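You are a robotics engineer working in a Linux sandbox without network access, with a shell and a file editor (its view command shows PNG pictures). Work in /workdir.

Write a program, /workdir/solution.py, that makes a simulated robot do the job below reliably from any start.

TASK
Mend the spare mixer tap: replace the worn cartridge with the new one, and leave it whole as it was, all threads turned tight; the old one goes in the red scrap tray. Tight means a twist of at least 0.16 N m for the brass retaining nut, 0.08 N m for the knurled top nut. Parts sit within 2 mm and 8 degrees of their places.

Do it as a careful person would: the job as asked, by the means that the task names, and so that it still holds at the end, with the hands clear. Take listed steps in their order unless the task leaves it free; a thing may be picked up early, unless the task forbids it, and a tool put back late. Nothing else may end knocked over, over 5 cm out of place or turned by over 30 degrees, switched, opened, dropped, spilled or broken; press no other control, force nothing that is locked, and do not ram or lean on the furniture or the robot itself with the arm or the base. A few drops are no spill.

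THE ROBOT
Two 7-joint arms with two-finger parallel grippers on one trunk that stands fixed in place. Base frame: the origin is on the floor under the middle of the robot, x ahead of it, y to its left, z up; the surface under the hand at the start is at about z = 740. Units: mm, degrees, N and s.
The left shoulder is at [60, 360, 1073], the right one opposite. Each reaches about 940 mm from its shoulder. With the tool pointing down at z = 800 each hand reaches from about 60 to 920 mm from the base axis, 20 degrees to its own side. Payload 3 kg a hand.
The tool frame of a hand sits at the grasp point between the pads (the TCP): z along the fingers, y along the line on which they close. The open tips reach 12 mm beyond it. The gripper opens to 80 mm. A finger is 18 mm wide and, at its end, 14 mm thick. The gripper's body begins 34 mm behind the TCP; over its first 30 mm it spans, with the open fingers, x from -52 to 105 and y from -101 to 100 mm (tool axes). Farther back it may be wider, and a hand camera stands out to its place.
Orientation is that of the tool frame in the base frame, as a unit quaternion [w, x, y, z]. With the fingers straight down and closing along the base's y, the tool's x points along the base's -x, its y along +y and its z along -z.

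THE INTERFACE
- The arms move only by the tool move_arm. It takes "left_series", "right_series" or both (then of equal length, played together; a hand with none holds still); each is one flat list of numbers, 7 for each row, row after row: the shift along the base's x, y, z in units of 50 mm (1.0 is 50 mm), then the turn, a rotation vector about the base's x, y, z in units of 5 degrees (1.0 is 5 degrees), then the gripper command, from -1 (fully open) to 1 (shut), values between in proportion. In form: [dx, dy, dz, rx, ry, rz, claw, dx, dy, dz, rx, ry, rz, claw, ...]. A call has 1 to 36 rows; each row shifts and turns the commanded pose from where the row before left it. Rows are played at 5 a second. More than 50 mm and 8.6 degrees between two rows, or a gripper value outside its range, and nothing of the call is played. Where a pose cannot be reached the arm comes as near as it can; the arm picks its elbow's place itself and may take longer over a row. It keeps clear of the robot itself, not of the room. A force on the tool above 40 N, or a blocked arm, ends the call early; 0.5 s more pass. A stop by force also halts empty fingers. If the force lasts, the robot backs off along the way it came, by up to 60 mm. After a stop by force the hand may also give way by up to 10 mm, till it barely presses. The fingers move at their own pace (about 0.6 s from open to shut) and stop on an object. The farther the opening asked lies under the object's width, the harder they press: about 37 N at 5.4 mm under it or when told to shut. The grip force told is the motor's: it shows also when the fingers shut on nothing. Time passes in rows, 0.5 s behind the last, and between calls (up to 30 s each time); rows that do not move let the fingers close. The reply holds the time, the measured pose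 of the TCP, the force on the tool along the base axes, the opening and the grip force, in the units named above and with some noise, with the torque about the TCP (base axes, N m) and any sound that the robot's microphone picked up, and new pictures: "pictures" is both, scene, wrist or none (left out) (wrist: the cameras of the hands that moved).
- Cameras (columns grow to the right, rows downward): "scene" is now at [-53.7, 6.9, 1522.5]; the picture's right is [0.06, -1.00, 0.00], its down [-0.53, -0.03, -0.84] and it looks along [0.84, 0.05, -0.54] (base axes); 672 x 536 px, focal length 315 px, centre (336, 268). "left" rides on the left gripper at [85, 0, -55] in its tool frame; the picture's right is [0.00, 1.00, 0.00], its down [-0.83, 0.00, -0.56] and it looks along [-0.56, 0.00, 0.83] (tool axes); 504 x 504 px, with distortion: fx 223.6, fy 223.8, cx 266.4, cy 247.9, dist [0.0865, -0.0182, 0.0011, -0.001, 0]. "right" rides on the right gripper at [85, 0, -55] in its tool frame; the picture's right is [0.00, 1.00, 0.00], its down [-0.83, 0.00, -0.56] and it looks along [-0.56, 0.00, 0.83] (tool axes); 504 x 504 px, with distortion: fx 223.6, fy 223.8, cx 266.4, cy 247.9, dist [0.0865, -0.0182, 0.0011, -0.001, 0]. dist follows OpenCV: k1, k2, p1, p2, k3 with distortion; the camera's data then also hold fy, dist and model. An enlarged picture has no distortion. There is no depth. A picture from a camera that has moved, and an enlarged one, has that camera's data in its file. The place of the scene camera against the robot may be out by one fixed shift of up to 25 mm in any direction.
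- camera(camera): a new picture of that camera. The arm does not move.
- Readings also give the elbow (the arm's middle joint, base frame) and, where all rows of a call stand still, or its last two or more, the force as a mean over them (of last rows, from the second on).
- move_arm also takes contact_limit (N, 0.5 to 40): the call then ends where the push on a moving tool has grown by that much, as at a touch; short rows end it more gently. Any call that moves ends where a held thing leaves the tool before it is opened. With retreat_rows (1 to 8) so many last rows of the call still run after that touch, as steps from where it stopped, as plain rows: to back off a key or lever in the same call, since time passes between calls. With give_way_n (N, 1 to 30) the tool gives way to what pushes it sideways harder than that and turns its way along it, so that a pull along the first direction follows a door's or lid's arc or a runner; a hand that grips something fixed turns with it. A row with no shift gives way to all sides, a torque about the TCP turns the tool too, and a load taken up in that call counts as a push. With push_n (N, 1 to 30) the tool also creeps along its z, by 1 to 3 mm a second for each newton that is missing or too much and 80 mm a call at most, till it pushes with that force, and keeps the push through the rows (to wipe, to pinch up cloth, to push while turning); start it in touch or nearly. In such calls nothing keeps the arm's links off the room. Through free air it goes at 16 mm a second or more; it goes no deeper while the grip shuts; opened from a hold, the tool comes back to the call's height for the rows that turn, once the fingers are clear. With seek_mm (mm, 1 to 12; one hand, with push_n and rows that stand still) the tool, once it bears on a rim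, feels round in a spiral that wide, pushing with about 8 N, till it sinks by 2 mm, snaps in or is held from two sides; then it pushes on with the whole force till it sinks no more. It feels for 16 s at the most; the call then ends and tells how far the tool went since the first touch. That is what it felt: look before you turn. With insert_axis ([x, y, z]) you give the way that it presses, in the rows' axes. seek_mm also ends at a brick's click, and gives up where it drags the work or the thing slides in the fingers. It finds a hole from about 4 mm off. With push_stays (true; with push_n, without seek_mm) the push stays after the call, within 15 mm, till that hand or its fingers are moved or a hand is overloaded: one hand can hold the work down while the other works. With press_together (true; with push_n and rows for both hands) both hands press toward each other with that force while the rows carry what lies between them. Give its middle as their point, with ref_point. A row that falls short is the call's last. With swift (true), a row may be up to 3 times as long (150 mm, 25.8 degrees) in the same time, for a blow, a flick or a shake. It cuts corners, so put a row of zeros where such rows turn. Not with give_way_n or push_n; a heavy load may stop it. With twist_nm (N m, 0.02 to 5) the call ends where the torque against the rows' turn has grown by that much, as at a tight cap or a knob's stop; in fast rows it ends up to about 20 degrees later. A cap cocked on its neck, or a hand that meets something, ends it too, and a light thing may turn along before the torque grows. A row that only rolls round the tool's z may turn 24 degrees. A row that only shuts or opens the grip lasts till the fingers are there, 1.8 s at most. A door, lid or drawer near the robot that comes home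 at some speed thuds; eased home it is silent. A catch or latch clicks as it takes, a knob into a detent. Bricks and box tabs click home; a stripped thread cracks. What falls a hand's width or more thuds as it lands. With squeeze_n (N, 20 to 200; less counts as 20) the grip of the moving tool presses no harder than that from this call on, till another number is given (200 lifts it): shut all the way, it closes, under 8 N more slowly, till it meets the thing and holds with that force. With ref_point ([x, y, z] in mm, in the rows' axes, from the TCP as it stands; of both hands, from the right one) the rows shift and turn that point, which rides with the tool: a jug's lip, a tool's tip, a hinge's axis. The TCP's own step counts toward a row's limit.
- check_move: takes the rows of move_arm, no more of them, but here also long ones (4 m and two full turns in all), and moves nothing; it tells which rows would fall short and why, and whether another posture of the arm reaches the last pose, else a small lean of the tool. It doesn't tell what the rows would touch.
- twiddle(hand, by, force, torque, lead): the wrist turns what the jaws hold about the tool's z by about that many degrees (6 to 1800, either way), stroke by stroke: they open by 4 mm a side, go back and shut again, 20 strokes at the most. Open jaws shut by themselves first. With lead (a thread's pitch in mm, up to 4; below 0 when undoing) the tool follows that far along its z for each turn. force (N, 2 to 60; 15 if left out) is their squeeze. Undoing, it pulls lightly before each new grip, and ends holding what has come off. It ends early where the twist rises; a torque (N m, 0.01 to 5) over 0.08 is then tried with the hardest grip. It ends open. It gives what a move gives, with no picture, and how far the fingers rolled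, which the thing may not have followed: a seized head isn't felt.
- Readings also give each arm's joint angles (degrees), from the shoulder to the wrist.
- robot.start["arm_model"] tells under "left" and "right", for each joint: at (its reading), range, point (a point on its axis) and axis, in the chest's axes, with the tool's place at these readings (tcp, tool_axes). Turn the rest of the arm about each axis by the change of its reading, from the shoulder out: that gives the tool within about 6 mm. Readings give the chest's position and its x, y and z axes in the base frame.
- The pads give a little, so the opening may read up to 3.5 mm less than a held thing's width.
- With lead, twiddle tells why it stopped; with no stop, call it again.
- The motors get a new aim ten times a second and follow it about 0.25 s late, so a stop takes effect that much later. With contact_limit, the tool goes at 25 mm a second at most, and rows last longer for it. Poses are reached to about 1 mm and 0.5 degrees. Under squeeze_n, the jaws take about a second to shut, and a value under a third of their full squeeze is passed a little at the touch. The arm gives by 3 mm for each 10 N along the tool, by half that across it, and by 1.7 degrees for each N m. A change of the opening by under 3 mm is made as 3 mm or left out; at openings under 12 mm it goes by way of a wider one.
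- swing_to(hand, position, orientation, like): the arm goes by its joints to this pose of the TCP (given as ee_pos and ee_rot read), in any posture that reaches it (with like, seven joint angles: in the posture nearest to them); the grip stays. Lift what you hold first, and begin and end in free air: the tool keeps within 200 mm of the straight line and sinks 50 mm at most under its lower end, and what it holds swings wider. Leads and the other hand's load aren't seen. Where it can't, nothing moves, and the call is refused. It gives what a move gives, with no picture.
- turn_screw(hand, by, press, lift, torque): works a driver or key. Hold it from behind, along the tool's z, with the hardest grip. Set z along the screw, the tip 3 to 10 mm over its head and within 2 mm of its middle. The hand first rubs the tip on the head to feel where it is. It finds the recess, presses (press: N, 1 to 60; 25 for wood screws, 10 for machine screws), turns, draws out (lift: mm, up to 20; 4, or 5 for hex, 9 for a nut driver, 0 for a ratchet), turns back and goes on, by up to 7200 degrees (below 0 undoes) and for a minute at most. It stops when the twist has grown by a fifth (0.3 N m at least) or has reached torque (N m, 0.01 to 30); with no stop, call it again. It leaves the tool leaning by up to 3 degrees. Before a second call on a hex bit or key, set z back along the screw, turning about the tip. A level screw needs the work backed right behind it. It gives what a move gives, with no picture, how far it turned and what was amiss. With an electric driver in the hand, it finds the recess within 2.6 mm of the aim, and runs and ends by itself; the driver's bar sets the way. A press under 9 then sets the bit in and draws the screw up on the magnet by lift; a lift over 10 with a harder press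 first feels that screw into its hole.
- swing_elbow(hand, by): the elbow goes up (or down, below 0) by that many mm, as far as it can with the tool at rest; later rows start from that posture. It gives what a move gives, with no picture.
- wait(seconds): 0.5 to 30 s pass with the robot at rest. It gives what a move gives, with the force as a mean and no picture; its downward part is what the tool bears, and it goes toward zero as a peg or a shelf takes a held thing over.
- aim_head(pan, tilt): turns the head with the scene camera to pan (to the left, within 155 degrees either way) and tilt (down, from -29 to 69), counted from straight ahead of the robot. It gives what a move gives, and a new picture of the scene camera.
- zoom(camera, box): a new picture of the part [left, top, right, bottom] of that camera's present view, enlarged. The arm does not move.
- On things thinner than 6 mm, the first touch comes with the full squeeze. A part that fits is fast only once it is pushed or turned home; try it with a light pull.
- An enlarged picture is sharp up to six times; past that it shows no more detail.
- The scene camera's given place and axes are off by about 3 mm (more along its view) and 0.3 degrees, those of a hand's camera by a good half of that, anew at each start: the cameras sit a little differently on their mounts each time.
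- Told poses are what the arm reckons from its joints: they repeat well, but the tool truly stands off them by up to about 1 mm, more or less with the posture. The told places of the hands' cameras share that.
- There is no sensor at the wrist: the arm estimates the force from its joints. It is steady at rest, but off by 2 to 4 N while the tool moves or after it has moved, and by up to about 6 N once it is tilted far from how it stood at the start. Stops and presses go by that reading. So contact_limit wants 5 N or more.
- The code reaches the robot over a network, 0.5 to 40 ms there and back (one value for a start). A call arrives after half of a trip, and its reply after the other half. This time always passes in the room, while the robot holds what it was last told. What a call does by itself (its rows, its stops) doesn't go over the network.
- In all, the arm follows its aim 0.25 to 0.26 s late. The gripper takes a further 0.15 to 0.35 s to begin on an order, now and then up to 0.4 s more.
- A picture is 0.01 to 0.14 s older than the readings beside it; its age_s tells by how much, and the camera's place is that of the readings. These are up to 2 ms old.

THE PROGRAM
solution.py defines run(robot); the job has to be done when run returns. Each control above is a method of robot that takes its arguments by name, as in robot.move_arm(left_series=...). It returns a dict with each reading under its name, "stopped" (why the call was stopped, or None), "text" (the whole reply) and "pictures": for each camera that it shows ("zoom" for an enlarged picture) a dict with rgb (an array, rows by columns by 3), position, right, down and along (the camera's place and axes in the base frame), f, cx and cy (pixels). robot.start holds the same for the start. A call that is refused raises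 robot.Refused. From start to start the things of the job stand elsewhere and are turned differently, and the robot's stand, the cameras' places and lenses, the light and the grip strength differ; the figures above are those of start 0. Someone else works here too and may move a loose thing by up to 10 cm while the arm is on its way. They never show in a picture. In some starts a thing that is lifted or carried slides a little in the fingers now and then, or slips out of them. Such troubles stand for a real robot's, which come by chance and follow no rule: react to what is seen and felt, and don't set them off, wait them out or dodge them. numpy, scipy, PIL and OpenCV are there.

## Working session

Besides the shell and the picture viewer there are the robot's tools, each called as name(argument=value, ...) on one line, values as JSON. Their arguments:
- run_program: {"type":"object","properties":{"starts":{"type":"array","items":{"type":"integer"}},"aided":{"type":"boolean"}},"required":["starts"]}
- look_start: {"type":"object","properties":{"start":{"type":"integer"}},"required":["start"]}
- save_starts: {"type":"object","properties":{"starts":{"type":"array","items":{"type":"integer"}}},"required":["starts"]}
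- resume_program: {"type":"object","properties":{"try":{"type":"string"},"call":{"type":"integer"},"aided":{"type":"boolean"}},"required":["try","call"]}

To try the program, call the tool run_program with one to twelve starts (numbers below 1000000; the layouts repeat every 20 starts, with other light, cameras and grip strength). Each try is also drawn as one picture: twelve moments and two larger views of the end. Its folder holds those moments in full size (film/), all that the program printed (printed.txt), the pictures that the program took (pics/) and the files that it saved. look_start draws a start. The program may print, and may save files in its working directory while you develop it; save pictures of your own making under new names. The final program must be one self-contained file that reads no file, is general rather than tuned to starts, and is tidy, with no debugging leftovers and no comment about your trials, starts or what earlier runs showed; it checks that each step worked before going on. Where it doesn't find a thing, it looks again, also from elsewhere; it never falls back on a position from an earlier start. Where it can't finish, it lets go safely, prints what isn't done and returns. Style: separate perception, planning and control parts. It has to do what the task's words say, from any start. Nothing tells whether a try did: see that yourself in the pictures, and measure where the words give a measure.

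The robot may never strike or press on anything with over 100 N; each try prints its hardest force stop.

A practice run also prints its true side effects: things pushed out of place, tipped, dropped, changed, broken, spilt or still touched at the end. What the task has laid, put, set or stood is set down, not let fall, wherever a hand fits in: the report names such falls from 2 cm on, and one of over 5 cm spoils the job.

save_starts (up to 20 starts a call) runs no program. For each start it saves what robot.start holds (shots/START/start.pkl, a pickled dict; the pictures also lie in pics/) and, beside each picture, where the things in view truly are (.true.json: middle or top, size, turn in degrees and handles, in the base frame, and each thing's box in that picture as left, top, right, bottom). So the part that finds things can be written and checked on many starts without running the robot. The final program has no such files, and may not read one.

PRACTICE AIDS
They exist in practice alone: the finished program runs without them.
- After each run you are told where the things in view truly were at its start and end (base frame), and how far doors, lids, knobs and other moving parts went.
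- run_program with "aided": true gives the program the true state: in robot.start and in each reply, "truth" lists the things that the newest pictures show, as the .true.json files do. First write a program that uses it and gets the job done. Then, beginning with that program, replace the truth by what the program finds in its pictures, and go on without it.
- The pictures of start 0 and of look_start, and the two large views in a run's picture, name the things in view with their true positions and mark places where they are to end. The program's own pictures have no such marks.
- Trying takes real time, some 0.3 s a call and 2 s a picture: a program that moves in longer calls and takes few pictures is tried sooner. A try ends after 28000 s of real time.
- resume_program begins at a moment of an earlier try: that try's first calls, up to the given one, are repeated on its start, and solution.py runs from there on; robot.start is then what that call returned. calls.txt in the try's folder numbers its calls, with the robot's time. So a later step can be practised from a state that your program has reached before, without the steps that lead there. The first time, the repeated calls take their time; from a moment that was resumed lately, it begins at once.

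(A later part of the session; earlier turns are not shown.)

```bash
cd /workdir && cat src/55_eye.py src/60_plan.py
```

```text
# ======================================================================== perception: recognition

class Eye:
    """A hand camera. It sits a little off its told place, which the finger pads reveal."""

    def __init__(self, robot, arm):
        self.robot, self.arm, self.lens = robot, arm, robot.start["pictures"][arm.side]
        told = Pose(self.lens["position"], np.array([self.lens[axis] for axis in ("right", "down", "along")]).T)
        self.mount = arm.pose.inverse() @ told

    def calibrate(self):
        self.arm.settle()
        tool, opening = self.arm.pose, self.arm.width
        views = [self.look(tool(side * (opening / 2 + 4) * Y), 22, Shape()) for side in (1, -1)]
        fit = search(views, pads_shape(opening), [tool], [7 * X, 7 * Y, 7 * Z], SHIFTS, step=0.8)
        if fit.score > 0.6:
            self.mount = fit.pose.inverse() @ views[0].camera
        return fit.score > 0.6

    def pixel(self, point):
        x, y, depth = (self.arm.pose @ self.mount).inverse()(point)
        ray = np.array([x, y]) / max(depth, 20.0)
        square, (k1, k2) = min(ray @ ray, 2.0), self.lens.get("dist", (0, 0))[:2]
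        return self.lens["f"] * ray * (1 + k1 * square + k2 * square ** 2) + (self.lens["cx"], self.lens["cy"]), depth

    def look(self, point, radius, blocker=None):
        """A picture of what lies within `radius` of a point, taken with the arm at rest."""
        self.arm.settle()
        size = np.array(self.lens["rgb"].shape[1::-1])
        centre, depth = self.pixel(point)
        half = int(np.clip(radius * self.lens["f"] / max(depth, 20.0), size.min() / 12, size.min() / 2 - 8))
        centre = np.clip(np.round(centre), half, size - half)
        box = [int(edge) for edge in (*(centre - half), *(centre + half))]
        picture = self.robot.zoom(camera=self.arm.side, box=box)["pictures"]["zoom"]
        return View(picture, self.arm.pose @ self.mount, blocker or self.hand_shape(self.arm.load))

    def hand_shape(self, load=None):
        shape = Shape().join(gripper_shape(self.arm.width), self.arm.pose)
        return shape.join(load.shape, self.arm.pose @ self.arm.load_pose) if load else shape

    def held_pose(self):
        """The pose of the held part in the tool's frame, or None if the picture does not show it."""
        self.arm.settle()
        part, tool = self.arm.load, self.arm.pose
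        expected, (across, closing, along) = tool @ self.arm.load_pose, tool.R.T
        views = [self.look(expected(part.middle), part.radius + 12, self.hand_shape())]
        freedoms = SHIFTS + [np.r_[0, 0, 0, axis] for axis in (closing, expected.R[:, 2])[:2 if part.period else 1]]
        fit = search(views, part.shape, [expected], [2 * across, 2 * along], freedoms, step=1.0)
        if fit.score < SURE:
            swung = [Pose(tool(6 * Z), turn(closing, a)) @ expected.shifted(-tool(6 * Z)) for a in steps(40, 5)]
            fit = best(fit, search(views, part.shape, swung, [9 * across, 12 * along], freedoms, keep=5))
        return tool.inverse() @ fit.pose if fit.score > LIKELY else None


def sweep(view, shape, poses, radius, step, freedoms=(SHIFT_X, SHIFT_Y, TURN_Z), keep=5):
    """The best fit within `radius` of any of the poses on their level; the area is searched in tiles."""
    tile = radius / np.ceil(radius / (25 * step))
    places = np.arange(tile - radius, radius, 2 * tile)
    guesses = [pose.shifted([x, y, 0]) for pose in poses for x in places for y in places]
    return search([view], shape, guesses, [tile * X, tile * Y], freedoms, step, keep)


def spun(pose, span, step):
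    return [Pose(pose.p, turn(Z, a) @ pose.R) for a in steps(span, step)]


def is_red(r, g, b):
    return (r > 2.2 * g + 5) & (r > 1.7 * b + 5)


def is_blue(r, g, b):
    return (b > 1.8 * r + 5) & (b > 1.45 * g + 5)


def patches(view, colour, z, smallest, largest):
    """The middles of the coloured patches whose area in square mm would be in range on the level z."""
    mask = colour(*cv2.blur(view.rgb, (3, 3)).astype(float).transpose(2, 0, 1)).astype(np.uint8)
    _, _, stats, centres = cv2.connectedComponentsWithStats(cv2.morphologyEx(mask, cv2.MORPH_CLOSE, np.ones((5, 5))))
    places = [(view.on_level(centre, z), area) for centre, area in zip(centres[1:], stats[1:, cv2.CC_STAT_AREA])]
    return [p for p, area in places if smallest < area / view.pixels_per_mm(p) ** 2 < largest]


def clutter(view, spot, reference):
    """Zero where the picture shows a disc of bare table like that at `reference`, up to 1 elsewhere."""
    disc = np.array([(x, y, 0) for x in steps(48, 2) for y in steps(48, 2) if np.hypot(x, y) <= 48])
    image = np.log(cv2.blur(view.rgb, (5, 5)).astype(np.float32) + 20)
    change = sample(image, view.project(spot + disc)) - np.median(sample(image, view.project(reference + disc)), 0)
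    odd = (np.ptp(change, axis=1) > 0.22) | (np.abs(change.mean(1)) > 0.7)
    return float(np.where(view.shows(spot + disc), odd, 0.3).mean())


def turned_to_marks(view, pose):
    """A cartridge's pose, spun so that its two dark marks lie where the picture shows them."""
    mark = np.array([(0, 17.5, z) for z in range(14, 36)] + [(0, r, 36) for r in np.linspace(13.7, 16.8, 8)])
    points = np.array([mark @ turn(Z, a).T for a in range(360)]).reshape(-1, 3)
    hidden = NEW.shape.hides(points, pose.inverse()(view.camera.p)) | view.blocker.hides(pose(points), view.camera.p)
    light = np.log(sample(view.rgb, view.project(pose(points))).sum(1) + 30.0)
    light = np.where(hidden, np.nan, light).reshape(360, -1)
    darkness = np.nansum(np.clip(np.minimum(np.roll(light, 5, 0), np.roll(light, -5, 0)) - light - 0.1, 0, 1), axis=1)
    darkness = sum(np.roll(darkness, shift) for shift in (-1, 0, 1, 179, 180, 181))
    return pose @ upright(0 * Z, wrap(darkness.argmax(), 180))


def fit_part(view, part, guess, span=2.5, rise=0.0):
    """A part that stands about as guessed, though it may be turned, lean a little, or sit up to `rise` higher."""
    spans, freedoms = [span * X, span * Y, span / 2 * Z], SHIFTS + [TURN_Z]
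    fit = search([view], part.shape, [guess], spans, freedoms)
    if fit.score < SURE:
        guesses = spun(guess.shifted(rise / 2 * Z), 30 if part.period or guess.tilt > 20 else 0, 3)
        fit = best(fit, search([view], part.shape, guesses, spans[:2] + [(span + rise) / 2 * Z], freedoms))
    if part is NEW:
        fit = refine([view], part.shape, turned_to_marks(view, fit.pose), freedoms)
    leaning = refine([view], part.shape, fit.pose, ANYHOW, slack=2.5)
    return leaning if leaning.score > fit.score + 0.03 else fit


def spot_tap(views, fitted, table):
    shape = tap_shape(fitted, True)
    fit = best(*(sweep(view, shape, spun(Pose(view.on_level(view.middle, table)), 30, 6), 350, 7, SHIFTS + [TURN_Z])
                 for view in views))
    return fit.pose if fit.score > FAINT else None


def spot_tray(eye, overview, table):
    for place in patches(overview, is_red, table + TRAY_RIM / 2, 9000, 40000):
        fit = sweep(eye.look(place, 150), TRAY_SHAPE, spun(Pose(place).at_height(table), 90, 4), 40, 4)
        if fit.score > LIKELY:
            return fit.pose
    return None


def spot_spare(eye, overview, table):
    for place in patches(overview, is_blue, table + 30, 200, 3500):
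        view = eye.look(place, 90)
        fit = sweep(view, NEW.shape, spun(Pose(place).at_height(table + HOLDER_FLOOR), 45, 15), 30, 2)
        if fit.score > LIKELY:
            return turned_to_marks(view, fit.pose)
    return None


def measure_stand(eye, fitted, guess):
    """The pose of the whole tap, which may have been pushed aside; None if it is not seen."""
    view, shape = eye.look(guess(50 * Z), 115), tap_shape(fitted, True)
    fit = search([view], shape, [guess], [4 * X, 4 * Y, 4 * Z], SHIFTS + [TURN_Z], step=2)
    if fit.score < SURE:
        fit = best(fit, search([view], shape, spun(guess, 4, 2), [15 * X, 15 * Y, 15 * Z], SHIFTS + [TURN_Z], step=3))
    if fit.score < LIKELY:
        fit = best(fit, sweep(eye.look(guess.p, 300), shape, spun(guess, 40, 4), 130, 5))
    return fit.pose if fit.score > FAINT else None


def measure_neck(view, fitted, stand):
    fit = search([view], tap_shape(fitted, False), [stand], [2 * X, 2 * Y, 2 * Z], SHIFTS, step=1)
    return fit.pose if fit.score > LIKELY and norm(fit.pose.p - stand.p) < 2 else stand


def measure_fitted(view, part, fitted, tap):
    """The pose of the topmost part on the tap, home or not; None if it is not there."""
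    view.blocker.join(tap_shape({other: pose for other, pose in fitted.items() if other is not part}, False), tap)
    guess = tap @ fitted.get(part, Pose(part.seat * Z))
    sagging = [Pose(guess.p, tap.R @ turn(Y, -sag)) for sag in (2, 5)] if part is LEVER else []
    fit = best(*(fit_part(view, part, pose, rise=part.stroke + 8) for pose in (guess, *sagging)))
    return fit.pose if fit.score > (LIKELY if part in fitted else SURE) else None


def attitudes(part, tilts, step):
    """Orientations at these tilts, about `step` degrees apart, without those that look alike."""
    for tilt in tilts:
        headings = np.linspace(0, 360, max(1, round(360 * np.sin(np.radians(tilt)) / step)), endpoint=False)
        spins = np.arange(0, part.period or 1, 60 if part.period == 180 else step)
        yield from (turn(Z, heading) @ turn(Y, tilt) @ turn(Z, spin) for heading in headings for spin in spins)


def fit_stray(views, part, place, levels):
    """A part that lies anyhow near a place: flat on one of the levels, or else leaning on something."""
    def centred(R):
        return Pose(place - R @ part.centroid, R)

    def resting(R, level):
        return centred(R).at_height(level - (part.shape.points @ R[2]).min())

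    def attempt(guesses, depth, step):
        fit = search(views, part.shape, guesses, [30 * X, 30 * Y, depth * Z], ANYHOW, step, keep=6)
        spins = np.arange(0, 180, 15) if part.period == 180 else [0]
        return best(*(refine(views, part.shape, fit.pose @ upright(0 * Z, spin), ANYHOW, 2.5) for spin in spins))

    long = part.length > 60
    fit = best(*(attempt([resting(R, level) for R in attitudes(part, [tilt], 6 if long else 12) for level in levels], 2, 2)
                 for tilt in (0, 90, 180) if (part, tilt) != (LEVER, 90)))
    if fit.score < SURE:
        leans = list(attitudes(part, range(15, 180, 15), 15))
        fit = best(fit, attempt([centred(R).shifted(z * Z) for R in leans for z in (-18, 18)], 16, 4))
    whole = sum(len(part.shape.seen_from(fit.pose.inverse()(view.camera.p))[0]) for view in views)
    return Fit(fit.pose, fit.score * min(1.0, fit.count / (0.6 * whole)), fit.count)


def changes(before, now, table, known):
    """Places on the table, each with its weight, at which a picture differs from an earlier one from the same pose.
    What lies within the outline of one of the known sets of points is left out."""
    corners = np.float32(now.middle * [(0.5, 0.5), (1.5, 0.5), (1.5, 1.5), (0.5, 1.5)])
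    warp = cv2.getPerspectiveTransform(np.float32([before.project(now.on_level(uv, table)) for uv in corners]), corners)
    old = cv2.warpPerspective(before.rgb, warp, now.rgb.shape[1::-1], borderMode=cv2.BORDER_REPLICATE)
    old, new = (cv2.GaussianBlur(np.log(rgb + np.float32(25)), (0, 0), 0.8) for rgb in (old, now.rgb))
    new -= cv2.medianBlur(np.clip(128.5 + 128 * (new - old), 0, 255).astype(np.uint8), 61) / np.float32(128) - 1
    near = np.ones((3, 3))
    change = np.clip(np.maximum(new - cv2.dilate(old, near), cv2.erode(old, near) - new).max(2) / 0.12 - 1, 0, 1)
    change = cv2.morphologyEx(change, cv2.MORPH_OPEN, near)
    for points in known:
        outline = cv2.convexHull(np.clip(now.project(points), -1e4, 1e4).astype(np.int32))
        cv2.polylines(cv2.fillConvexPoly(change, outline, 0), [outline], True, 0, 11)
    scale = now.pixels_per_mm(now.on_level(now.middle, table))
    density = cv2.GaussianBlur(change, (0, 0), 18 * scale)
    peaks = np.argwhere((density > 0.02) & (density == cv2.dilate(density, np.ones((round(50 * scale),) * 2))))
    places = [(density[row, column], now.on_level((column, row), table + 25)) for row, column in peaks]
    return [(weight, place) for weight, place in places if not now.blocker.hides(place[None], now.camera.p)[0]]


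# ======================================================================== planning

TABLE_GUESS = 740.0
WRIST, REACH = -210 * Z, 797.0      # the wrist in the tool's frame, and how far it gets from the shoulder
OVER_TAP = 204.0                    # height of the TCP over the tap's foot at which every held part clears the tap
HOVER = 28.0


@dataclass
class Block:
    """The room that a thing takes: a rectangle about a pose, grown by a rounding, up to a height over the pose."""
    pose: Pose
    half: tuple
    rounding: float
    height: float

    def gap(self, points):
        outside = np.maximum(np.abs(self.pose.inverse()(points)[..., :2]) - self.half, 0)
        return np.linalg.norm(outside, axis=-1) - self.rounding


def tray_blocks(pose, x, y, rim):
    walls = [Block(pose @ Pose(side * place), half, 3, rim)
             for place, half in ((x * X, (0, y)), (y * Y, (x, 0))) for side in (1, -1)]
    return walls + [Block(pose, (x, y), 0, TRAY_FLOOR)]


@dataclass
class Bench:
    """What is known of the things on the table. A part that is in a hand is in none of the tables."""
    tap: Pose = None
    tray: Pose = None
    holder: Pose = None
    fitted: dict = field(default_factory=dict)      # part -> pose in the tap's frame
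    loose: dict = field(default_factory=dict)       # part -> pose in the base frame
    lost: dict = field(default_factory=dict)        # part -> where it was last
    unknown: list = field(default_factory=list)     # places where something was in the way
    overviews: list = field(default_factory=list)

    @property
    def table(self):
        return self.tap.p[2] if self.tap else TABLE_GUESS

    def forget(self, part):
        for table in (self.fitted, self.loose, self.lost):
            table.pop(part, None)

    def blocks(self, without=None):
        top = max([TAP_RIM] + [pose.p[2] + part.height for part, pose in self.fitted.items()])
        found = [Block(self.tap, (0, 0), 25, top), Block(self.tap, PLATE, 0, PLATE_TOP),
                 Block(self.tap @ Pose(-50 * X), (50, 0), 13, top if LEVER in self.fitted else 100),
                 Block(self.tap @ Pose((LEAFLET + 110) * X), (100, 200), 0, 120)]
        found += tray_blocks(self.tray, 77, 62, TRAY_RIM) + tray_blocks(self.holder.at_height(self.table), 52, 67, 18)
        for part, pose in self.loose.items():
            if part is not without:
                frame = upright(pose.p, pose.yaw)
                points = frame.inverse()(pose(part.shape.points))
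                low, high = points.min(0), points.max(0)
                found.append(Block(frame @ Pose((low + high) / 2), (high - low)[:2] / 2, 0, (high - low)[2] / 2))
        return found + [Block(Pose(place).at_height(self.table), (0, 0), 60, NEW.height)
                        for place in (*self.lost.values(), *self.unknown)]

    def clearance(self, points, margin, without=None):
        """The least height of each set of points over the table and over all that is within `margin` of them."""
        floor = np.full(points.shape[:-1], self.table)
        for block in self.blocks(without):
            floor = np.maximum(floor, (block.gap(points) < margin) * (block.pose.p[2] + block.height))
        return (points[..., 2] - floor).min(-1)

    def in_tray(self, part):
        return part in self.loose and (np.abs(self.tray.inverse()(self.loose[part](part.middle))) < (62, 48, 50)).all()


def hand_points(opening):
    """Points on the outside of the fingers, the gripper's body, its camera and the wrist."""
    shape = Shape(12.0)
    for box in (*finger_boxes(opening), ((-24, 24), (-101, 101), (-90, -34)), ((-52, 0), (-30, 30), (-90, -45)),
                ((0, 109), (-22, 22), (-90, -60)), ((-55, 55), (-55, 55), (-280, -90))):
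        shape.box(*box)
    return shape.points


def hull(arm):
    points = hand_points(arm.width)
    return np.vstack([points, arm.load_pose(arm.load.shape.points[::8])]) if arm.load else points


def level_distance(a, b):
    return norm((np.asarray(a) - b)[:2])


def bearing(arm, point):
    return float(np.degrees(np.arctan2(*(point - arm.shoulder)[1::-1])))


def overreach(arm, pose):
    return max(0.0, norm(pose(WRIST) - arm.shoulder) - REACH)


def within_reach(arm, pose):
    """The pose, drawn toward the shoulder as far as need be."""
    while overreach(arm, pose):
        pose = pose.shifted(10 * unit((arm.shoulder - pose.p) * [1, 1, 0]))
    return pose


def line(start, end, step, turn_step=8.0):
    shift, spin = end.p - start.p, rotvec(end.R @ start.R.T)
    count = int(np.ceil(max(norm(shift) / step, norm(spin) / turn_step) - 1e-3))
    return [moved(start, np.r_[shift, spin] * (k + 1) / count) for k in range(count)]


def plan_route(bench, arm, goal):
    """Corners of a path that goes up, over everything, and down; a wide turn goes by way of straight ahead."""
    corners = [arm.aim, goal]
    if abs(goal.yaw - arm.aim.yaw) > 150:
        corners.insert(1, fingers_down((arm.aim.p + goal.p) / 2, (arm.aim.yaw + goal.yaw) / 2))
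    way, points = [arm.aim] + [pose for a, b in zip(corners, corners[1:]) for pose in line(a, b, 15)], hull(arm)
    height = 10 - bench.clearance(np.array([pose.at_height(0)(points) for pose in way]), 15).min()
    return [corner.at_height(max(height, corner.p[2])) for corner in corners] + [goal]


def survey_poses(arm):
    return [fingers_down([x, arm.sign * y, z], pitch=pitch) for x, y, z, pitch in
            ((660, 250, 1120, 10), (600, 420, 1100, 15), (700, 180, 1150, 25), (560, 250, 1100, 0))]


def rest_pose(arm):
    return fingers_down([420, arm.sign * 420, 1050])


def search_pattern(bench, place):
    """Patches of the table round a place, nearest first, each with a direction to look at it from."""
    for shift, yaw in ((0, 0), (40, 45), (-40, -45)):
        grid = [Pose(place + [x + shift, y + shift, 0], turn(Z, yaw)).at_height(bench.table)
                for x in steps(300, 150) for y in steps(300, 150) if np.hypot(x, y) < (220 if shift else 340)]
        yield from sorted((patch for patch in grid if bench.tap.inverse()(patch.p)[0] < LEAFLET + 60),
                          key=lambda patch: level_distance(patch.p, place))


def grip_on(part, spin=0.0, pitch=0.0, depth=None):
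    """A tool pose in the part's frame, closing across its waist. Without arguments: the working grip."""
    return fingers_down(part.waist * Z, spin, pitch) @ Pose((part.waist - part.grip if depth is None else -depth) * Z)


def grip_pitch(load_pose):
    """The hand's pitch at which its load stands upright."""
    return float(np.degrees(np.arctan2(-load_pose.R[0, 2], -load_pose.R[2, 2])))


def is_working_grip(part, load_pose):
    offset, spin = load_pose(part.grip * Z), load_pose.inverse().yaw
    return (abs(grip_pitch(load_pose)) < 7 and abs(offset[0]) < 4 and -2.5 < offset[2] < 5
            and (not part.period or abs(wrap(spin, part.period)) < 15))


def stagger(part):
    """The angle between the closing lines of two hands that hold a part from either end."""
    return min(90.0, 2 * np.degrees(np.arctan2(18, part.width)) + 24)


def jaw_opening(part):
    return min(FULL_OPENING, part.width + 20)


def plan_grip(bench, arms, part, pitch=0.0):
    """The arm, of these in order of preference, and the tool pose that take a loose part nearest to the wanted grip."""
    pose, options = bench.loose[part], []
    for spin, lean in itertools.product(np.arange(-180, 180, 5.0), repeat=2):
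        grip, inverted = pose @ grip_on(part, spin, lean), abs(lean) > 165
        if grip.tilt < 135 or abs(grip.R[2, 1]) > 0.4 or 100 < abs(lean) <= 165:
            continue
        misfit = wrap(spin - stagger(part) / 2, 180) if inverted and part is LEVER else wrap(spin, part.flats)
        awkward = abs(wrap(spin, part.period)) * (pose.tilt < 25) if part.period else 0
        cost = (abs(wrap(lean, 180) if inverted else lean - pitch) + (180 - grip.tilt) ** 2 / 70 + 200 * abs(grip.R[2, 1])
                + 10 * abs(misfit) + min(awkward, 30) + 0.1 * abs(wrap(grip.yaw - bench.tap.yaw)))
        for rank, arm in enumerate(arms):
            for deep, depth in enumerate((4, 7) if lean else (None,)):
                grip = pose @ grip_on(part, spin, lean, depth)
                if -170 < grip.yaw < 92 + bearing(arm, grip.p) and not overreach(arm, grip):
                    options.append((cost + 40 * rank + 10 * deep, arm, grip))
    points = hand_points(jaw_opening(part))
    for _, arm, grip in sorted(options, key=lambda option: option[0]):
        if bench.clearance(np.vstack([grip(points), standoff(part, pose, grip, 20)(points)]), 3, part) > -0.5:
            return arm, grip
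    raise Trouble(f"there is no room for a hand at the {part.name}")


def standoff(part, pose, grip, gap):
    """The tool pose straight behind a grip from which the fingertips are `gap` short of the part."""
    return grip @ Pose((grip.inverse()(pose(part.shape.points))[:, 2].min() - FINGER_TIPS - gap) * Z)


def plan_rest(bench, arm, place):
    """The tool pose that puts the load down at a place, as upright as the bulk of the hand allows."""
    part, held, wanted = arm.load, arm.load_pose, grip_pitch(arm.load_pose)
    if abs(wanted) < 20:
        yaw = bench.tap.yaw + (50 if part is LEVER and abs(held.inverse().yaw) > 90 else 0)
    else:
        far = wanted > 0 and level_distance(arm.shoulder, place) > 700
        yaw = bearing(arm, place) if far else -90 * arm.sign * np.sign(wanted)
    for pitch in np.linspace(wanted, 0, 25):
        tool = fingers_down(0 * Z, yaw, pitch)
        tool = tool.shifted(place - np.r_[tool(held(part.middle))[:2], tool(held(part.shape.points))[:, 2].min()])
        if bench.clearance(tool(hand_points(arm.width)[hand_points(arm.width)[:, 2] < 0]), 5) > 4:
            break
    return tool


def plan_handover(bench, giver):
    """Where two hands meet face to face, so that a part that is held by its foot is taken by its top."""
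    meeting = Pose([440, 0, bench.table + 290], turn(X, 90 * giver.sign) @ turn(Y, 180))
    grip = grip_on(giver.load, giver.load_pose.inverse().yaw - stagger(giver.load))
    offers = [meeting @ Pose(0 * Z, turn(Z, half_turn)) @ grip.inverse() @ giver.load_pose.inverse() for half_turn in (0, 180)]
    return max(offers, key=lambda offer: offer.R[2, 0]), meeting


def free_spot(bench, arms, room):
    """A bare place in front of the tap that these arms reach, with `room` round it and a free way there."""
    reference, blocks = bench.tap(-170 * X), bench.blocks()
    overviews = [view for view in bench.overviews if view.shows(reference)]
    underway = [block for block in blocks if block.gap(bench.tap.p) > 50] + [Block(bench.tap @ Pose(-100 * X), (0, 0), 13, 0)]

    def cost(spot):
        crowding = max(room - block.gap(spot) for block in blocks)
        passing = max(35 - block.gap(np.linspace(bench.tap.p, spot, 20)).min() for block in underway)
        stretch = max(level_distance(arm.shoulder, spot) for arm in arms)
        return (level_distance(spot, bench.tap.p) + 0.3 * stretch + 10 * max(0, stretch - REACH + 60)
                + 30 * max(0, crowding) + 3 * max(0, passing)
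                + 1500 * min([clutter(view, spot, reference) for view in overviews], default=0))
    return min((bench.tap([x, y, 0]) for x in (-200, -230, -260) for y in steps(330, 15)), key=cost)


def plan_scrapping(bench, arms):
    """The arm, the place in the tray and the grip's pitch for the worn cartridge; a leaning hand reaches farther."""
    for pitch, share, arm in itertools.product((0, 35), (0, 1), arms):
        place = bench.tray(share * np.sign(bench.tray.inverse()(arm.shoulder)) * [30, 20, 0] + TRAY_FLOOR * Z)
        if not overreach(arm, fingers_down(place + WORN.grip * Z + 10 * X, bearing(arm, place), pitch)):
            return arm, place, pitch
    raise Trouble("the scrap tray is out of reach")


def split_turn(total, longest):
    """Wrist strokes that add up to `total`, each a multiple of 60 degrees so that flats are met again."""
    sixths = int(np.ceil(total / 60))
    return [60 * len(share) for share in np.array_split(range(sixths), int(np.ceil(sixths / (longest // 60))))]
```

```bash
cd /workdir && cat src/70_arm.py
```

```text
# ======================================================================== control

FULL_SQUEEZE = 200
GIVE = 0.7           # mm that the aim has to lead the tool for each newton
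HEX_TORQUE, KNURL_TORQUE, LOOSENING_TORQUE = 0.5, 0.12, 0.9


def helix(start, degrees, rise=0.0, step=23.0):
    """Rolls round the tool's axis, anticlockwise as seen from behind the hand if positive.
    The rise comes in steps that are large enough for the arm to follow."""
    shares, back = np.linspace(0, 1, int(np.ceil(abs(degrees) / step)) + 1)[1:], -start.R[:, 2]
    return [moved(start, np.r_[back * 0.2 * round(5 * rise * share), back * degrees * share]) for share in shares]


class Arm:
    """One arm. Rows are steps of the commanded pose, so that is tracked beside the readings."""

    def __init__(self, robot, side):
        self.robot, self.side, self.reply = robot, side, robot.start
        model = robot.start["arm_model"][side]
        self.shoulder = robot.start["chest position"] + np.array(model["point"][0]) @ robot.start["chest axes"]
        self.sign, self.wrist_range = np.sign(self.shoulder[1]), model["range"][-1]
        self.aim, self.opening, self.at_rest = self.pose, FULL_OPENING, True
        self.free_place, self.free_wrist = self.aim.p, self.wrist
        self.load, self.load_pose = None, None

    def reading(self, name):
        return self.reply[f"{self.side}_{name}"]

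    @property
    def pose(self):
        return Pose(self.reading("ee_pos"), Rotation.from_quat(np.roll(self.reading("ee_rot"), -1)).as_matrix())

    @property
    def width(self):
        return self.reading("width")

    @property
    def wrist(self):
        return self.reading("joint angles")[-1]

    @property
    def roll_room(self):
        """How far the wrist can still roll anticlockwise and clockwise."""
        return self.wrist_range[1] - 12 - self.wrist, self.wrist - self.wrist_range[0] - 12

    def play(self, plan, **options):
        """Run through poses and jaw openings; tells whether a limit among the options ended that early."""
        for first in range(0, len(plan), 36):
            rows, aim = [], self.aim
            for entry in plan[first:first + 36]:
                goal, self.opening = (entry, self.opening) if isinstance(entry, Pose) else (aim, entry)
                rows += [*(goal.p - aim.p) / 50, *rotvec(goal.R @ aim.R.T) / 5, 1 - 2 * self.opening / FULL_OPENING]
                aim = goal
            self.reply = self.robot.move_arm(**{f"{self.side}_series": [float(x) for x in rows]}, **options)
            stopped = self.reply["stopped"] or "out of reach" * ("out of reach" in self.reply["text"])
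            self.aim, self.at_rest = self.pose if stopped else aim, False
            if self.load and self.width < self.load.width - 8:
                part, self.load = self.load, None
                raise Lost(part, self.pose.p, "slipped out of the fingers")
            if stopped and "asked" not in stopped:
                raise Trouble(f"the {self.side} arm was stopped: {stopped}")
            if stopped:
                return True
        return False

    def settle(self):
        """Let the arm come to rest in free air, and bring the tracked aim in line with the reading."""
        if not self.at_rest:
            self.reply, self.at_rest = self.robot.wait(seconds=0.5), True
            error = np.r_[self.pose.p - self.aim.p, rotvec(self.pose.R @ self.aim.R.T)]
            self.aim = moved(self.aim, error * (1.0 if np.abs(error).max() > 1.2 else 0.4))

    def go(self, *corners, opening=None):
        """Move through free air."""
        plan, start = [] if opening in (None, self.opening) else [opening], self.aim
        for corner in corners:
            plan, start = plan + line(start, corner, 30 if self.load else 48), corner
        try:
            self.play(plan)
        finally:
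            self.free_place, self.free_wrist = self.aim.p, self.wrist

    def withdraw(self):
        """Let go, and draw the hand back to where it last stood in free air."""
        self.load = None
        clear = Pose(self.free_place, self.aim.R)
        self.play([min(FULL_OPENING, self.width + 16), *line(self.aim, clear, 25), *helix(clear, self.free_wrist - self.wrist)])

    def feel(self, goal, limit, step=4.0):
        """Go slowly to the goal; tells whether a push of `limit` stopped the hand on the way."""
        return self.play(line(self.aim, goal, step, turn_step=3.0), contact_limit=limit)

    def roll(self, degrees, rise=0.0, step=23.0, **options):
        return self.play(helix(self.aim, degrees, rise, step), **options)

    def grasp(self, part, pose, grip):
        """Slide the open fingers over a part from straight behind the grip, and shut them."""
        self.go(standoff(part, pose, grip, 8), opening=jaw_opening(part))
        self.settle()
        if self.feel(grip, 10) and norm(self.pose.p - grip.p) > 2.5:
            raise Trouble(f"the fingers met something on the way to the {part.name}")
        self.play([0.0], squeeze_n=FULL_SQUEEZE)
        if not -2.5 < self.width - part.width < 11:
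            raise Trouble(f"the fingers shut to {self.width:.1f} mm, which is not the {part.name}")
        self.load, self.load_pose = part, self.pose.inverse() @ pose

    def regrip(self, degrees, place=None):
        """Open, roll the wrist, and shut again on the same nut; if a place is given, stand upright there."""
        start = self.aim if place is None else fingers_down(place, self.aim.yaw)
        self.play([self.load.width + 13, *line(self.aim, start, 10), *helix(start, degrees), 0.0], squeeze_n=FULL_SQUEEZE)
        if abs(self.width - self.load.width) > 2.5:
            raise Trouble(f"the fingers did not find the {self.load.name} again")

    def twiddle(self, degrees, torque):
        """Turn the nut on between light fingers; gives how far they rolled till the twist rose, or None."""
        self.reply = self.robot.twiddle(hand=self.side, by=degrees, torque=torque, lead=self.load.pitch)
        self.aim = self.pose
        return self.reply["fingers rolled"] if self.reply["stopped"] else None

    def draw_out(self, height, limit):
        """Lift the load straight up, gently at first; tells whether it came."""
        first = self.aim.shifted(min(limit * GIVE + 6, height - self.aim.p[2]) * Z)
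        return not self.play(line(self.aim, first, 1.5) + line(first, first.at_height(height), 5), contact_limit=limit)


def unscrew(arm, degrees, height):
    """Turn the gripped nut off its thread, which should take `degrees`, and lift it to the given height."""
    nut, angle = arm.load, 0.0
    lead, high = nut.pitch / 360, min(arm.roll_room[0], 90)
    for total in (degrees, 360, 360, 360):
        for stroke in split_turn(total, high - angle + arm.roll_room[1]):
            if arm.roll(high - angle, (high - angle) * lead, twist_nm=LOOSENING_TORQUE):
                raise Trouble(f"the {nut.name} does not turn")
            arm.regrip(-stroke)
            angle = high - stroke
        arm.roll(min(45, high) - angle, (45 - angle) * lead + 0.5, twist_nm=LOOSENING_TORQUE)
        angle, rest = min(45, high), arm.aim
        if arm.draw_out(height, 10):
            return
        arm.feel(rest, 10)
    raise Trouble(f"the {nut.name} does not come off its thread")


def screw_on(arm, seated):
    """Run the nut, which rests on its thread, down and tighten it; `seated` is the TCP's place then."""
    nut = arm.load
    left, lead = 360.0 * nut.turns, nut.pitch / 360
    while left > 60:
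        arm.regrip(arm.roll_room[0] // 60 * 60, seated + lead * left * Z)
        stroke = min(arm.roll_room[1], left - 50)
        if arm.roll(-stroke, -stroke * lead - 0.4, twist_nm=HEX_TORQUE):
            break
        left -= stroke
    if not (tighten_hexagon if nut.period else tighten_knurl)(arm, seated):
        raise Trouble(f"the {nut.name} does not get tight")


def tighten_hexagon(arm, seated):
    """Turn slowly till the twist has risen, and make sure that it does so again at once."""
    for _ in range(5):
        if arm.roll_room[1] < 130:
            arm.regrip(arm.roll_room[0] // 60 * 60, seated)
        if arm.roll(40 - arm.roll_room[1], -0.4, 8, twist_nm=HEX_TORQUE) and arm.roll(-30, 0, 3, twist_nm=HEX_TORQUE):
            return True
    return False


def tighten_knurl(arm, seated):
    """Turn till the twist rises at once, then on with the hardest grip, which slips at twice the twist asked."""
    for _ in range(5):
        rolled = arm.twiddle(400, KNURL_TORQUE)
        arm.regrip(min(arm.roll_room[0], 120), seated)
        if rolled is not None and rolled < 30:
            arm.roll(-60, 0, 8)
            return True
    return False
```

```bash
cd /workdir && cat src/80_job.py
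```

```text
# ======================================================================== the job

TRIES = 7
LOOK_OPENING = 66.0


class Job:
    def __init__(self, robot):
        self.robot = robot
        self.arms = [Arm(robot, side) for side in ("left", "right")]        # the one that works on the tap comes first
        self.eyes = {arm: Eye(robot, arm) for arm in self.arms}
        self.bench = Bench(fitted={part: Pose(part.seat * Z) for part in (WORN, BRASS_NUT, DOME, LEVER, TOP_NUT)})
        self.levels = {}                                                    # seat -> the level at which its part was found

    def other(self, arm):
        return self.arms[arm is self.arms[0]]

    def travel(self, arm, goal):
        """Move an arm over everything to a pose, with the other one out of the way."""
        other = self.other(arm)
        if norm(other.aim.p - rest_pose(other).p) > 20:
            other.go(*plan_route(self.bench, other, rest_pose(other)))
        arm.go(*plan_route(self.bench, arm, goal), opening=None if arm.load else LOOK_OPENING)

    # ---------------------------------------------------------------- looking

    def survey(self):
        """Calibrate the cameras, and find the tap, the new cartridge and the scrap tray."""
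        bench, uncalibrated = self.bench, set(self.arms)
        for poses in zip(*map(survey_poses, self.arms)):
            views = {}
            for arm, pose in zip(self.arms, poses):
                arm.go(pose)
                if arm in uncalibrated and self.eyes[arm].calibrate():
                    uncalibrated.remove(arm)
                views[arm] = self.eyes[arm].look(pose.at_height(bench.table).p + 60 * X, 330)
            bench.overviews += views.values()
            bench.tap = bench.tap or spot_tap(views.values(), bench.fitted, bench.table)
            for arm, view in views.items():
                bench.tray = bench.tray or spot_tray(self.eyes[arm], view, bench.table)
                bench.holder = bench.holder or spot_spare(self.eyes[arm], view, bench.table)
            if bench.tap and bench.tray and bench.holder and not uncalibrated:
                bench.loose[NEW] = bench.holder
                self.arms.sort(key=lambda arm: level_distance(arm.shoulder, bench.tap.p))
                return
        raise Trouble("the tap, the new cartridge or the scrap tray is not to be seen")

    def find_tap(self):
        """Hover over the tap and measure where it stands; gives the close picture of its top."""
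        arm, bench = self.arms[0], self.bench
        for aside in (0, 0, 30, -30):
            self.travel(arm, within_reach(arm, bench.tap @ fingers_down([0, aside, OVER_TAP])))
            stand = measure_stand(self.eyes[arm], bench.fitted, bench.tap)
            if stand:
                shift, bench.tap = norm(stand.p - bench.tap.p), stand
                if shift < 15:
                    view = self.eyes[arm].look(stand(150 * Z), 40)
                    bench.tap = measure_neck(view, bench.fitted, stand)
                    return view
        raise Trouble("the tap is not to be seen")

    def inspect(self, part):
        """Measure the topmost part on the tap; gives its pose, or None if it is not there."""
        bench, view = self.bench, self.find_tap()
        pose = measure_fitted(view, part, bench.fitted, bench.tap)
        if pose:
            bench.forget(part)
            bench.fitted[part] = bench.tap.inverse() @ pose
        return pose

    def measure(self, arm, part):
        """Measure a loose part from where the hand is."""
        known = self.bench.loose[part]
        fit = fit_part(self.eyes[arm].look(known(part.middle), part.radius + 18), part, known, span=9)
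        if fit.score < LIKELY:
            raise Lost(part, known.p, "is not where it was")
        self.bench.loose[part] = fit.pose

    def find_tray(self, arm):
        bench, eye = self.bench, self.eyes[arm]
        for aside in (0, 60, -60):
            self.travel(arm, within_reach(arm, fingers_down(bench.tray.p + [-50, aside, OVER_TAP])))
            tray = spot_tray(eye, eye.look(bench.tray.p, 260), bench.table)
            if tray:
                bench.tray = tray
                return
        raise Trouble("the scrap tray is not to be seen")

    def hunt(self, part):
        """Look for a lost part on the tap and on the table round the place where it was last."""
        bench, place = self.bench, self.bench.lost[part]
        if level_distance(place, bench.tap.p) < 40 and self.inspect(part):
            return
        for patch in search_pattern(bench, place):
            viewpoint = patch @ fingers_down([max(0, 400 - patch.p[0]), 0, OVER_TAP + 10])
            arm = min(self.arms, key=lambda arm: overreach(arm, viewpoint))
            self.travel(arm, within_reach(arm, viewpoint))
            pose = spot_stray(self.eyes[arm], part, patch.p, bench.tap, bench.fitted, bench.loose)
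            if pose:
                bench.forget(part)
                bench.loose[part] = pose
                return
        raise Trouble(f"the {part.name} is nowhere to be seen")

    def check_load(self, arm):
        arm.load_pose = self.eyes[arm].held_pose() or arm.load_pose

    # ---------------------------------------------------------------- handling

    def take_off(self, part):
        arm, bench, pose = self.arms[0], self.bench, self.inspect(part)
        if not pose:
            raise Lost(part, bench.tap.p, "is not on the tap")
        rise, spin = pose.p[2] - self.levels.setdefault(part.seat, pose.p[2]), bench.tap.yaw - pose.yaw
        arm.grasp(part, pose, pose @ grip_on(part, spin - wrap(spin, part.period) if part.period else spin))
        if part.pitch:
            unscrew(arm, max(60, 360 * (part.turns - max(0, rise - 0.6) / part.pitch)), bench.table + OVER_TAP)
        elif not arm.draw_out(bench.table + OVER_TAP, 21):
            raise Trouble(f"the {part.name} does not come off")
        bench.forget(part)
        return arm

    def pick_up(self, part, arms, pitch):
        bench = self.bench
        arm, grip = plan_grip(bench, arms, part, pitch)
        self.travel(arm, standoff(part, bench.loose[part], grip, 20))
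        self.measure(arm, part)
        arm, grip = plan_grip(bench, [arm], part, pitch)
        if norm(rotvec(grip.R @ arm.aim.R.T)) > 15:
            self.travel(arm, standoff(part, bench.loose[part], grip, 20))
        arm.grasp(part, bench.loose[part], grip)
        if not arm.draw_out(arm.aim.p[2] + 22, 15):
            raise Trouble(f"the {part.name} is stuck")
        bench.forget(part)
        return arm

    def set_down(self, arm, place):
        part, bench = arm.load, self.bench
        self.travel(arm, plan_rest(bench, arm, place).shifted(HOVER * Z))
        self.check_load(arm)
        goal = plan_rest(bench, arm, place)
        if norm(rotvec(goal.R @ arm.aim.R.T)) > 8:
            self.travel(arm, goal.shifted(HOVER * Z))
        if not (arm.feel(goal.shifted(3 * Z), 10, 5) or arm.feel(goal.shifted(-10 * Z), 7, 1)) or arm.pose.p[2] > goal.p[2] + 8:
            bench.unknown.append(place)
            raise Trouble(f"the {part.name} did not come to rest where it should")
        bench.loose[part] = arm.pose @ arm.load_pose
        if bench.loose[part].tilt < 45:
            bench.loose[part] = upright(place, bench.loose[part].yaw)
        arm.withdraw()

    def park(self, arm, *others):
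        """Set the load down on the table, within reach of the other arms given."""
        leaning = abs(grip_pitch(arm.load_pose)) > 20
        self.set_down(arm, free_spot(self.bench, [arm, *others], 125 if leaning else 62))

    def hand_over(self, giver):
        """Pass a part that was taken upside down to the other hand."""
        part, taker = giver.load, self.other(giver)
        self.check_load(giver)
        offer, meeting = plan_handover(self.bench, giver)
        self.travel(giver, offer)
        giver.settle()
        taker.go(meeting @ Pose(-150 * Z), meeting @ Pose(-45 * Z), opening=LOOK_OPENING)
        expected = giver.pose @ giver.load_pose
        fit = fit_part(self.eyes[taker].look(expected(part.middle), part.radius + 18), part, expected, span=5)
        pose = fit.pose if fit.score > LIKELY else expected
        taker.grasp(part, pose, pose @ grip_on(part, (pose.inverse() @ meeting).yaw))
        giver.free_place = giver.aim(-120 * Z)
        giver.withdraw()
        return taker

    def fetch(self, arm, part, pitch=0):
        """Get a part into this arm's hand, by way of the table if it lies wrong or out of that arm's reach."""
        for _ in range(4):
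            holder = self.take_off(part) if part in self.bench.fitted else self.pick_up(part, [arm, self.other(arm)], pitch)
            lean = grip_pitch(holder.load_pose)
            if holder is arm and (abs(lean - pitch) < 10 if part is WORN else is_working_grip(part, arm.load_pose)):
                return
            self.park(self.hand_over(holder) if abs(lean) > 135 else holder, arm)
        raise Trouble(f"the {part.name} cannot be gripped as it has to be")

    # ---------------------------------------------------------------- steps

    def remove(self, part):
        if part in self.bench.fitted:
            self.park(self.take_off(part))

    def scrap(self, part):
        bench = self.bench
        arm, _, pitch = plan_scrapping(bench, self.arms)
        if not bench.in_tray(part):
            self.fetch(arm, part, pitch)
            self.find_tray(arm)
            self.set_down(arm, plan_scrapping(bench, [arm])[1])
        self.find_tray(arm)
        self.measure(arm, part)
        if not bench.in_tray(part):
            raise Trouble(f"the {part.name} is not in the scrap tray")

    def install(self, part):
        arm, bench = self.arms[0], self.bench
        self.fetch(arm, part)
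        self.find_tap()
        self.check_load(arm)
        if not is_working_grip(part, arm.load_pose):
            raise Trouble(f"the {part.name} has shifted in the fingers")
        spin = (bench.tap.inverse() @ arm.pose @ arm.load_pose).yaw
        bench.fitted[part] = upright(part.seat * Z, spin - wrap(spin, part.period) if part.period else spin)
        goal, thread = bench.tap @ bench.fitted[part] @ arm.load_pose.inverse(), part.pitch * part.turns
        arm.go(goal.at_height(arm.aim.p[2]))
        arm.settle()
        arm.feel(goal.shifted((thread + 4) * Z), 12, 3)
        if arm.pose.p[2] - goal.p[2] > thread + part.stroke + 2:
            raise Trouble(f"the {part.name} does not go on")
        arm.feel(goal.shifted(-(part.push * GIVE + 3) * Z), part.push, 1.0)
        if part.pitch:
            screw_on(arm, bench.tap((part.seat + part.grip) * Z))
        arm.withdraw()
        pose = self.inspect(part)
        if not pose:
            raise Lost(part, bench.tap.p, "did not stay on the tap")
        askew = part.period >= 180 and abs(wrap(bench.fitted[part].yaw, part.period)) > 6.5
        if pose.p[2] - self.levels[part.seat] > 1.3 or askew:
            raise Trouble(f"the {part.name} is not home")

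    def stand_clear(self):
        self.travel(self.arms[0], rest_pose(self.arms[0]))

    # ---------------------------------------------------------------- recovery

    def free_hands(self):
        """Bring both hands back to free air, empty; what does not rest on something is set down first."""
        bench = self.bench
        for arm in sorted(self.arms, key=lambda arm: arm.load is not None):
            if arm.load in bench.fitted and arm.draw_out(bench.table + OVER_TAP, 10):
                bench.forget(arm.load)
            if arm.load and arm.load not in (*bench.fitted, *bench.loose):
                self.park(arm)
            else:
                arm.withdraw()

    def attempt(self, step, *arguments):
        """Do a step, recovering from what goes wrong; tells whether it worked."""
        for retry in range(TRIES):
            try:
                if retry:
                    self.free_hands()
                    for part in list(self.bench.lost):
                        self.hunt(part)
                step(*arguments)
                return True
            except (Trouble, self.robot.Refused) as trouble:
                print(f"Setback: {trouble}")
                if isinstance(trouble, Lost):
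                    self.bench.forget(trouble.part)
                    self.bench.lost[trouble.part] = trouble.place
        return False

    def give_up(self):
        for step in (self.free_hands, self.stand_clear):
            try:
                step()
            except (Trouble, self.robot.Refused) as trouble:
                print(f"While clearing the hands: {trouble}")

    def run(self):
        covers = (TOP_NUT, LEVER, DOME, BRASS_NUT)
        agenda = ([(self.remove, part) for part in covers] + [(self.scrap, WORN)]
                  + [(self.install, part) for part in (NEW, *covers[::-1])])
        if self.attempt(self.survey):
            while agenda and self.attempt(*agenda[0]):
                del agenda[0]
            if agenda or not self.attempt(self.stand_clear):
                self.give_up()
        undone = ", ".join(f"{step.__name__} the {part.name}" for step, part in agenda)
        print(f"Not done: {undone}." if agenda else "The tap is mended, and the worn cartridge is in the scrap tray.")


def run(robot):
    Job(robot).run()
```

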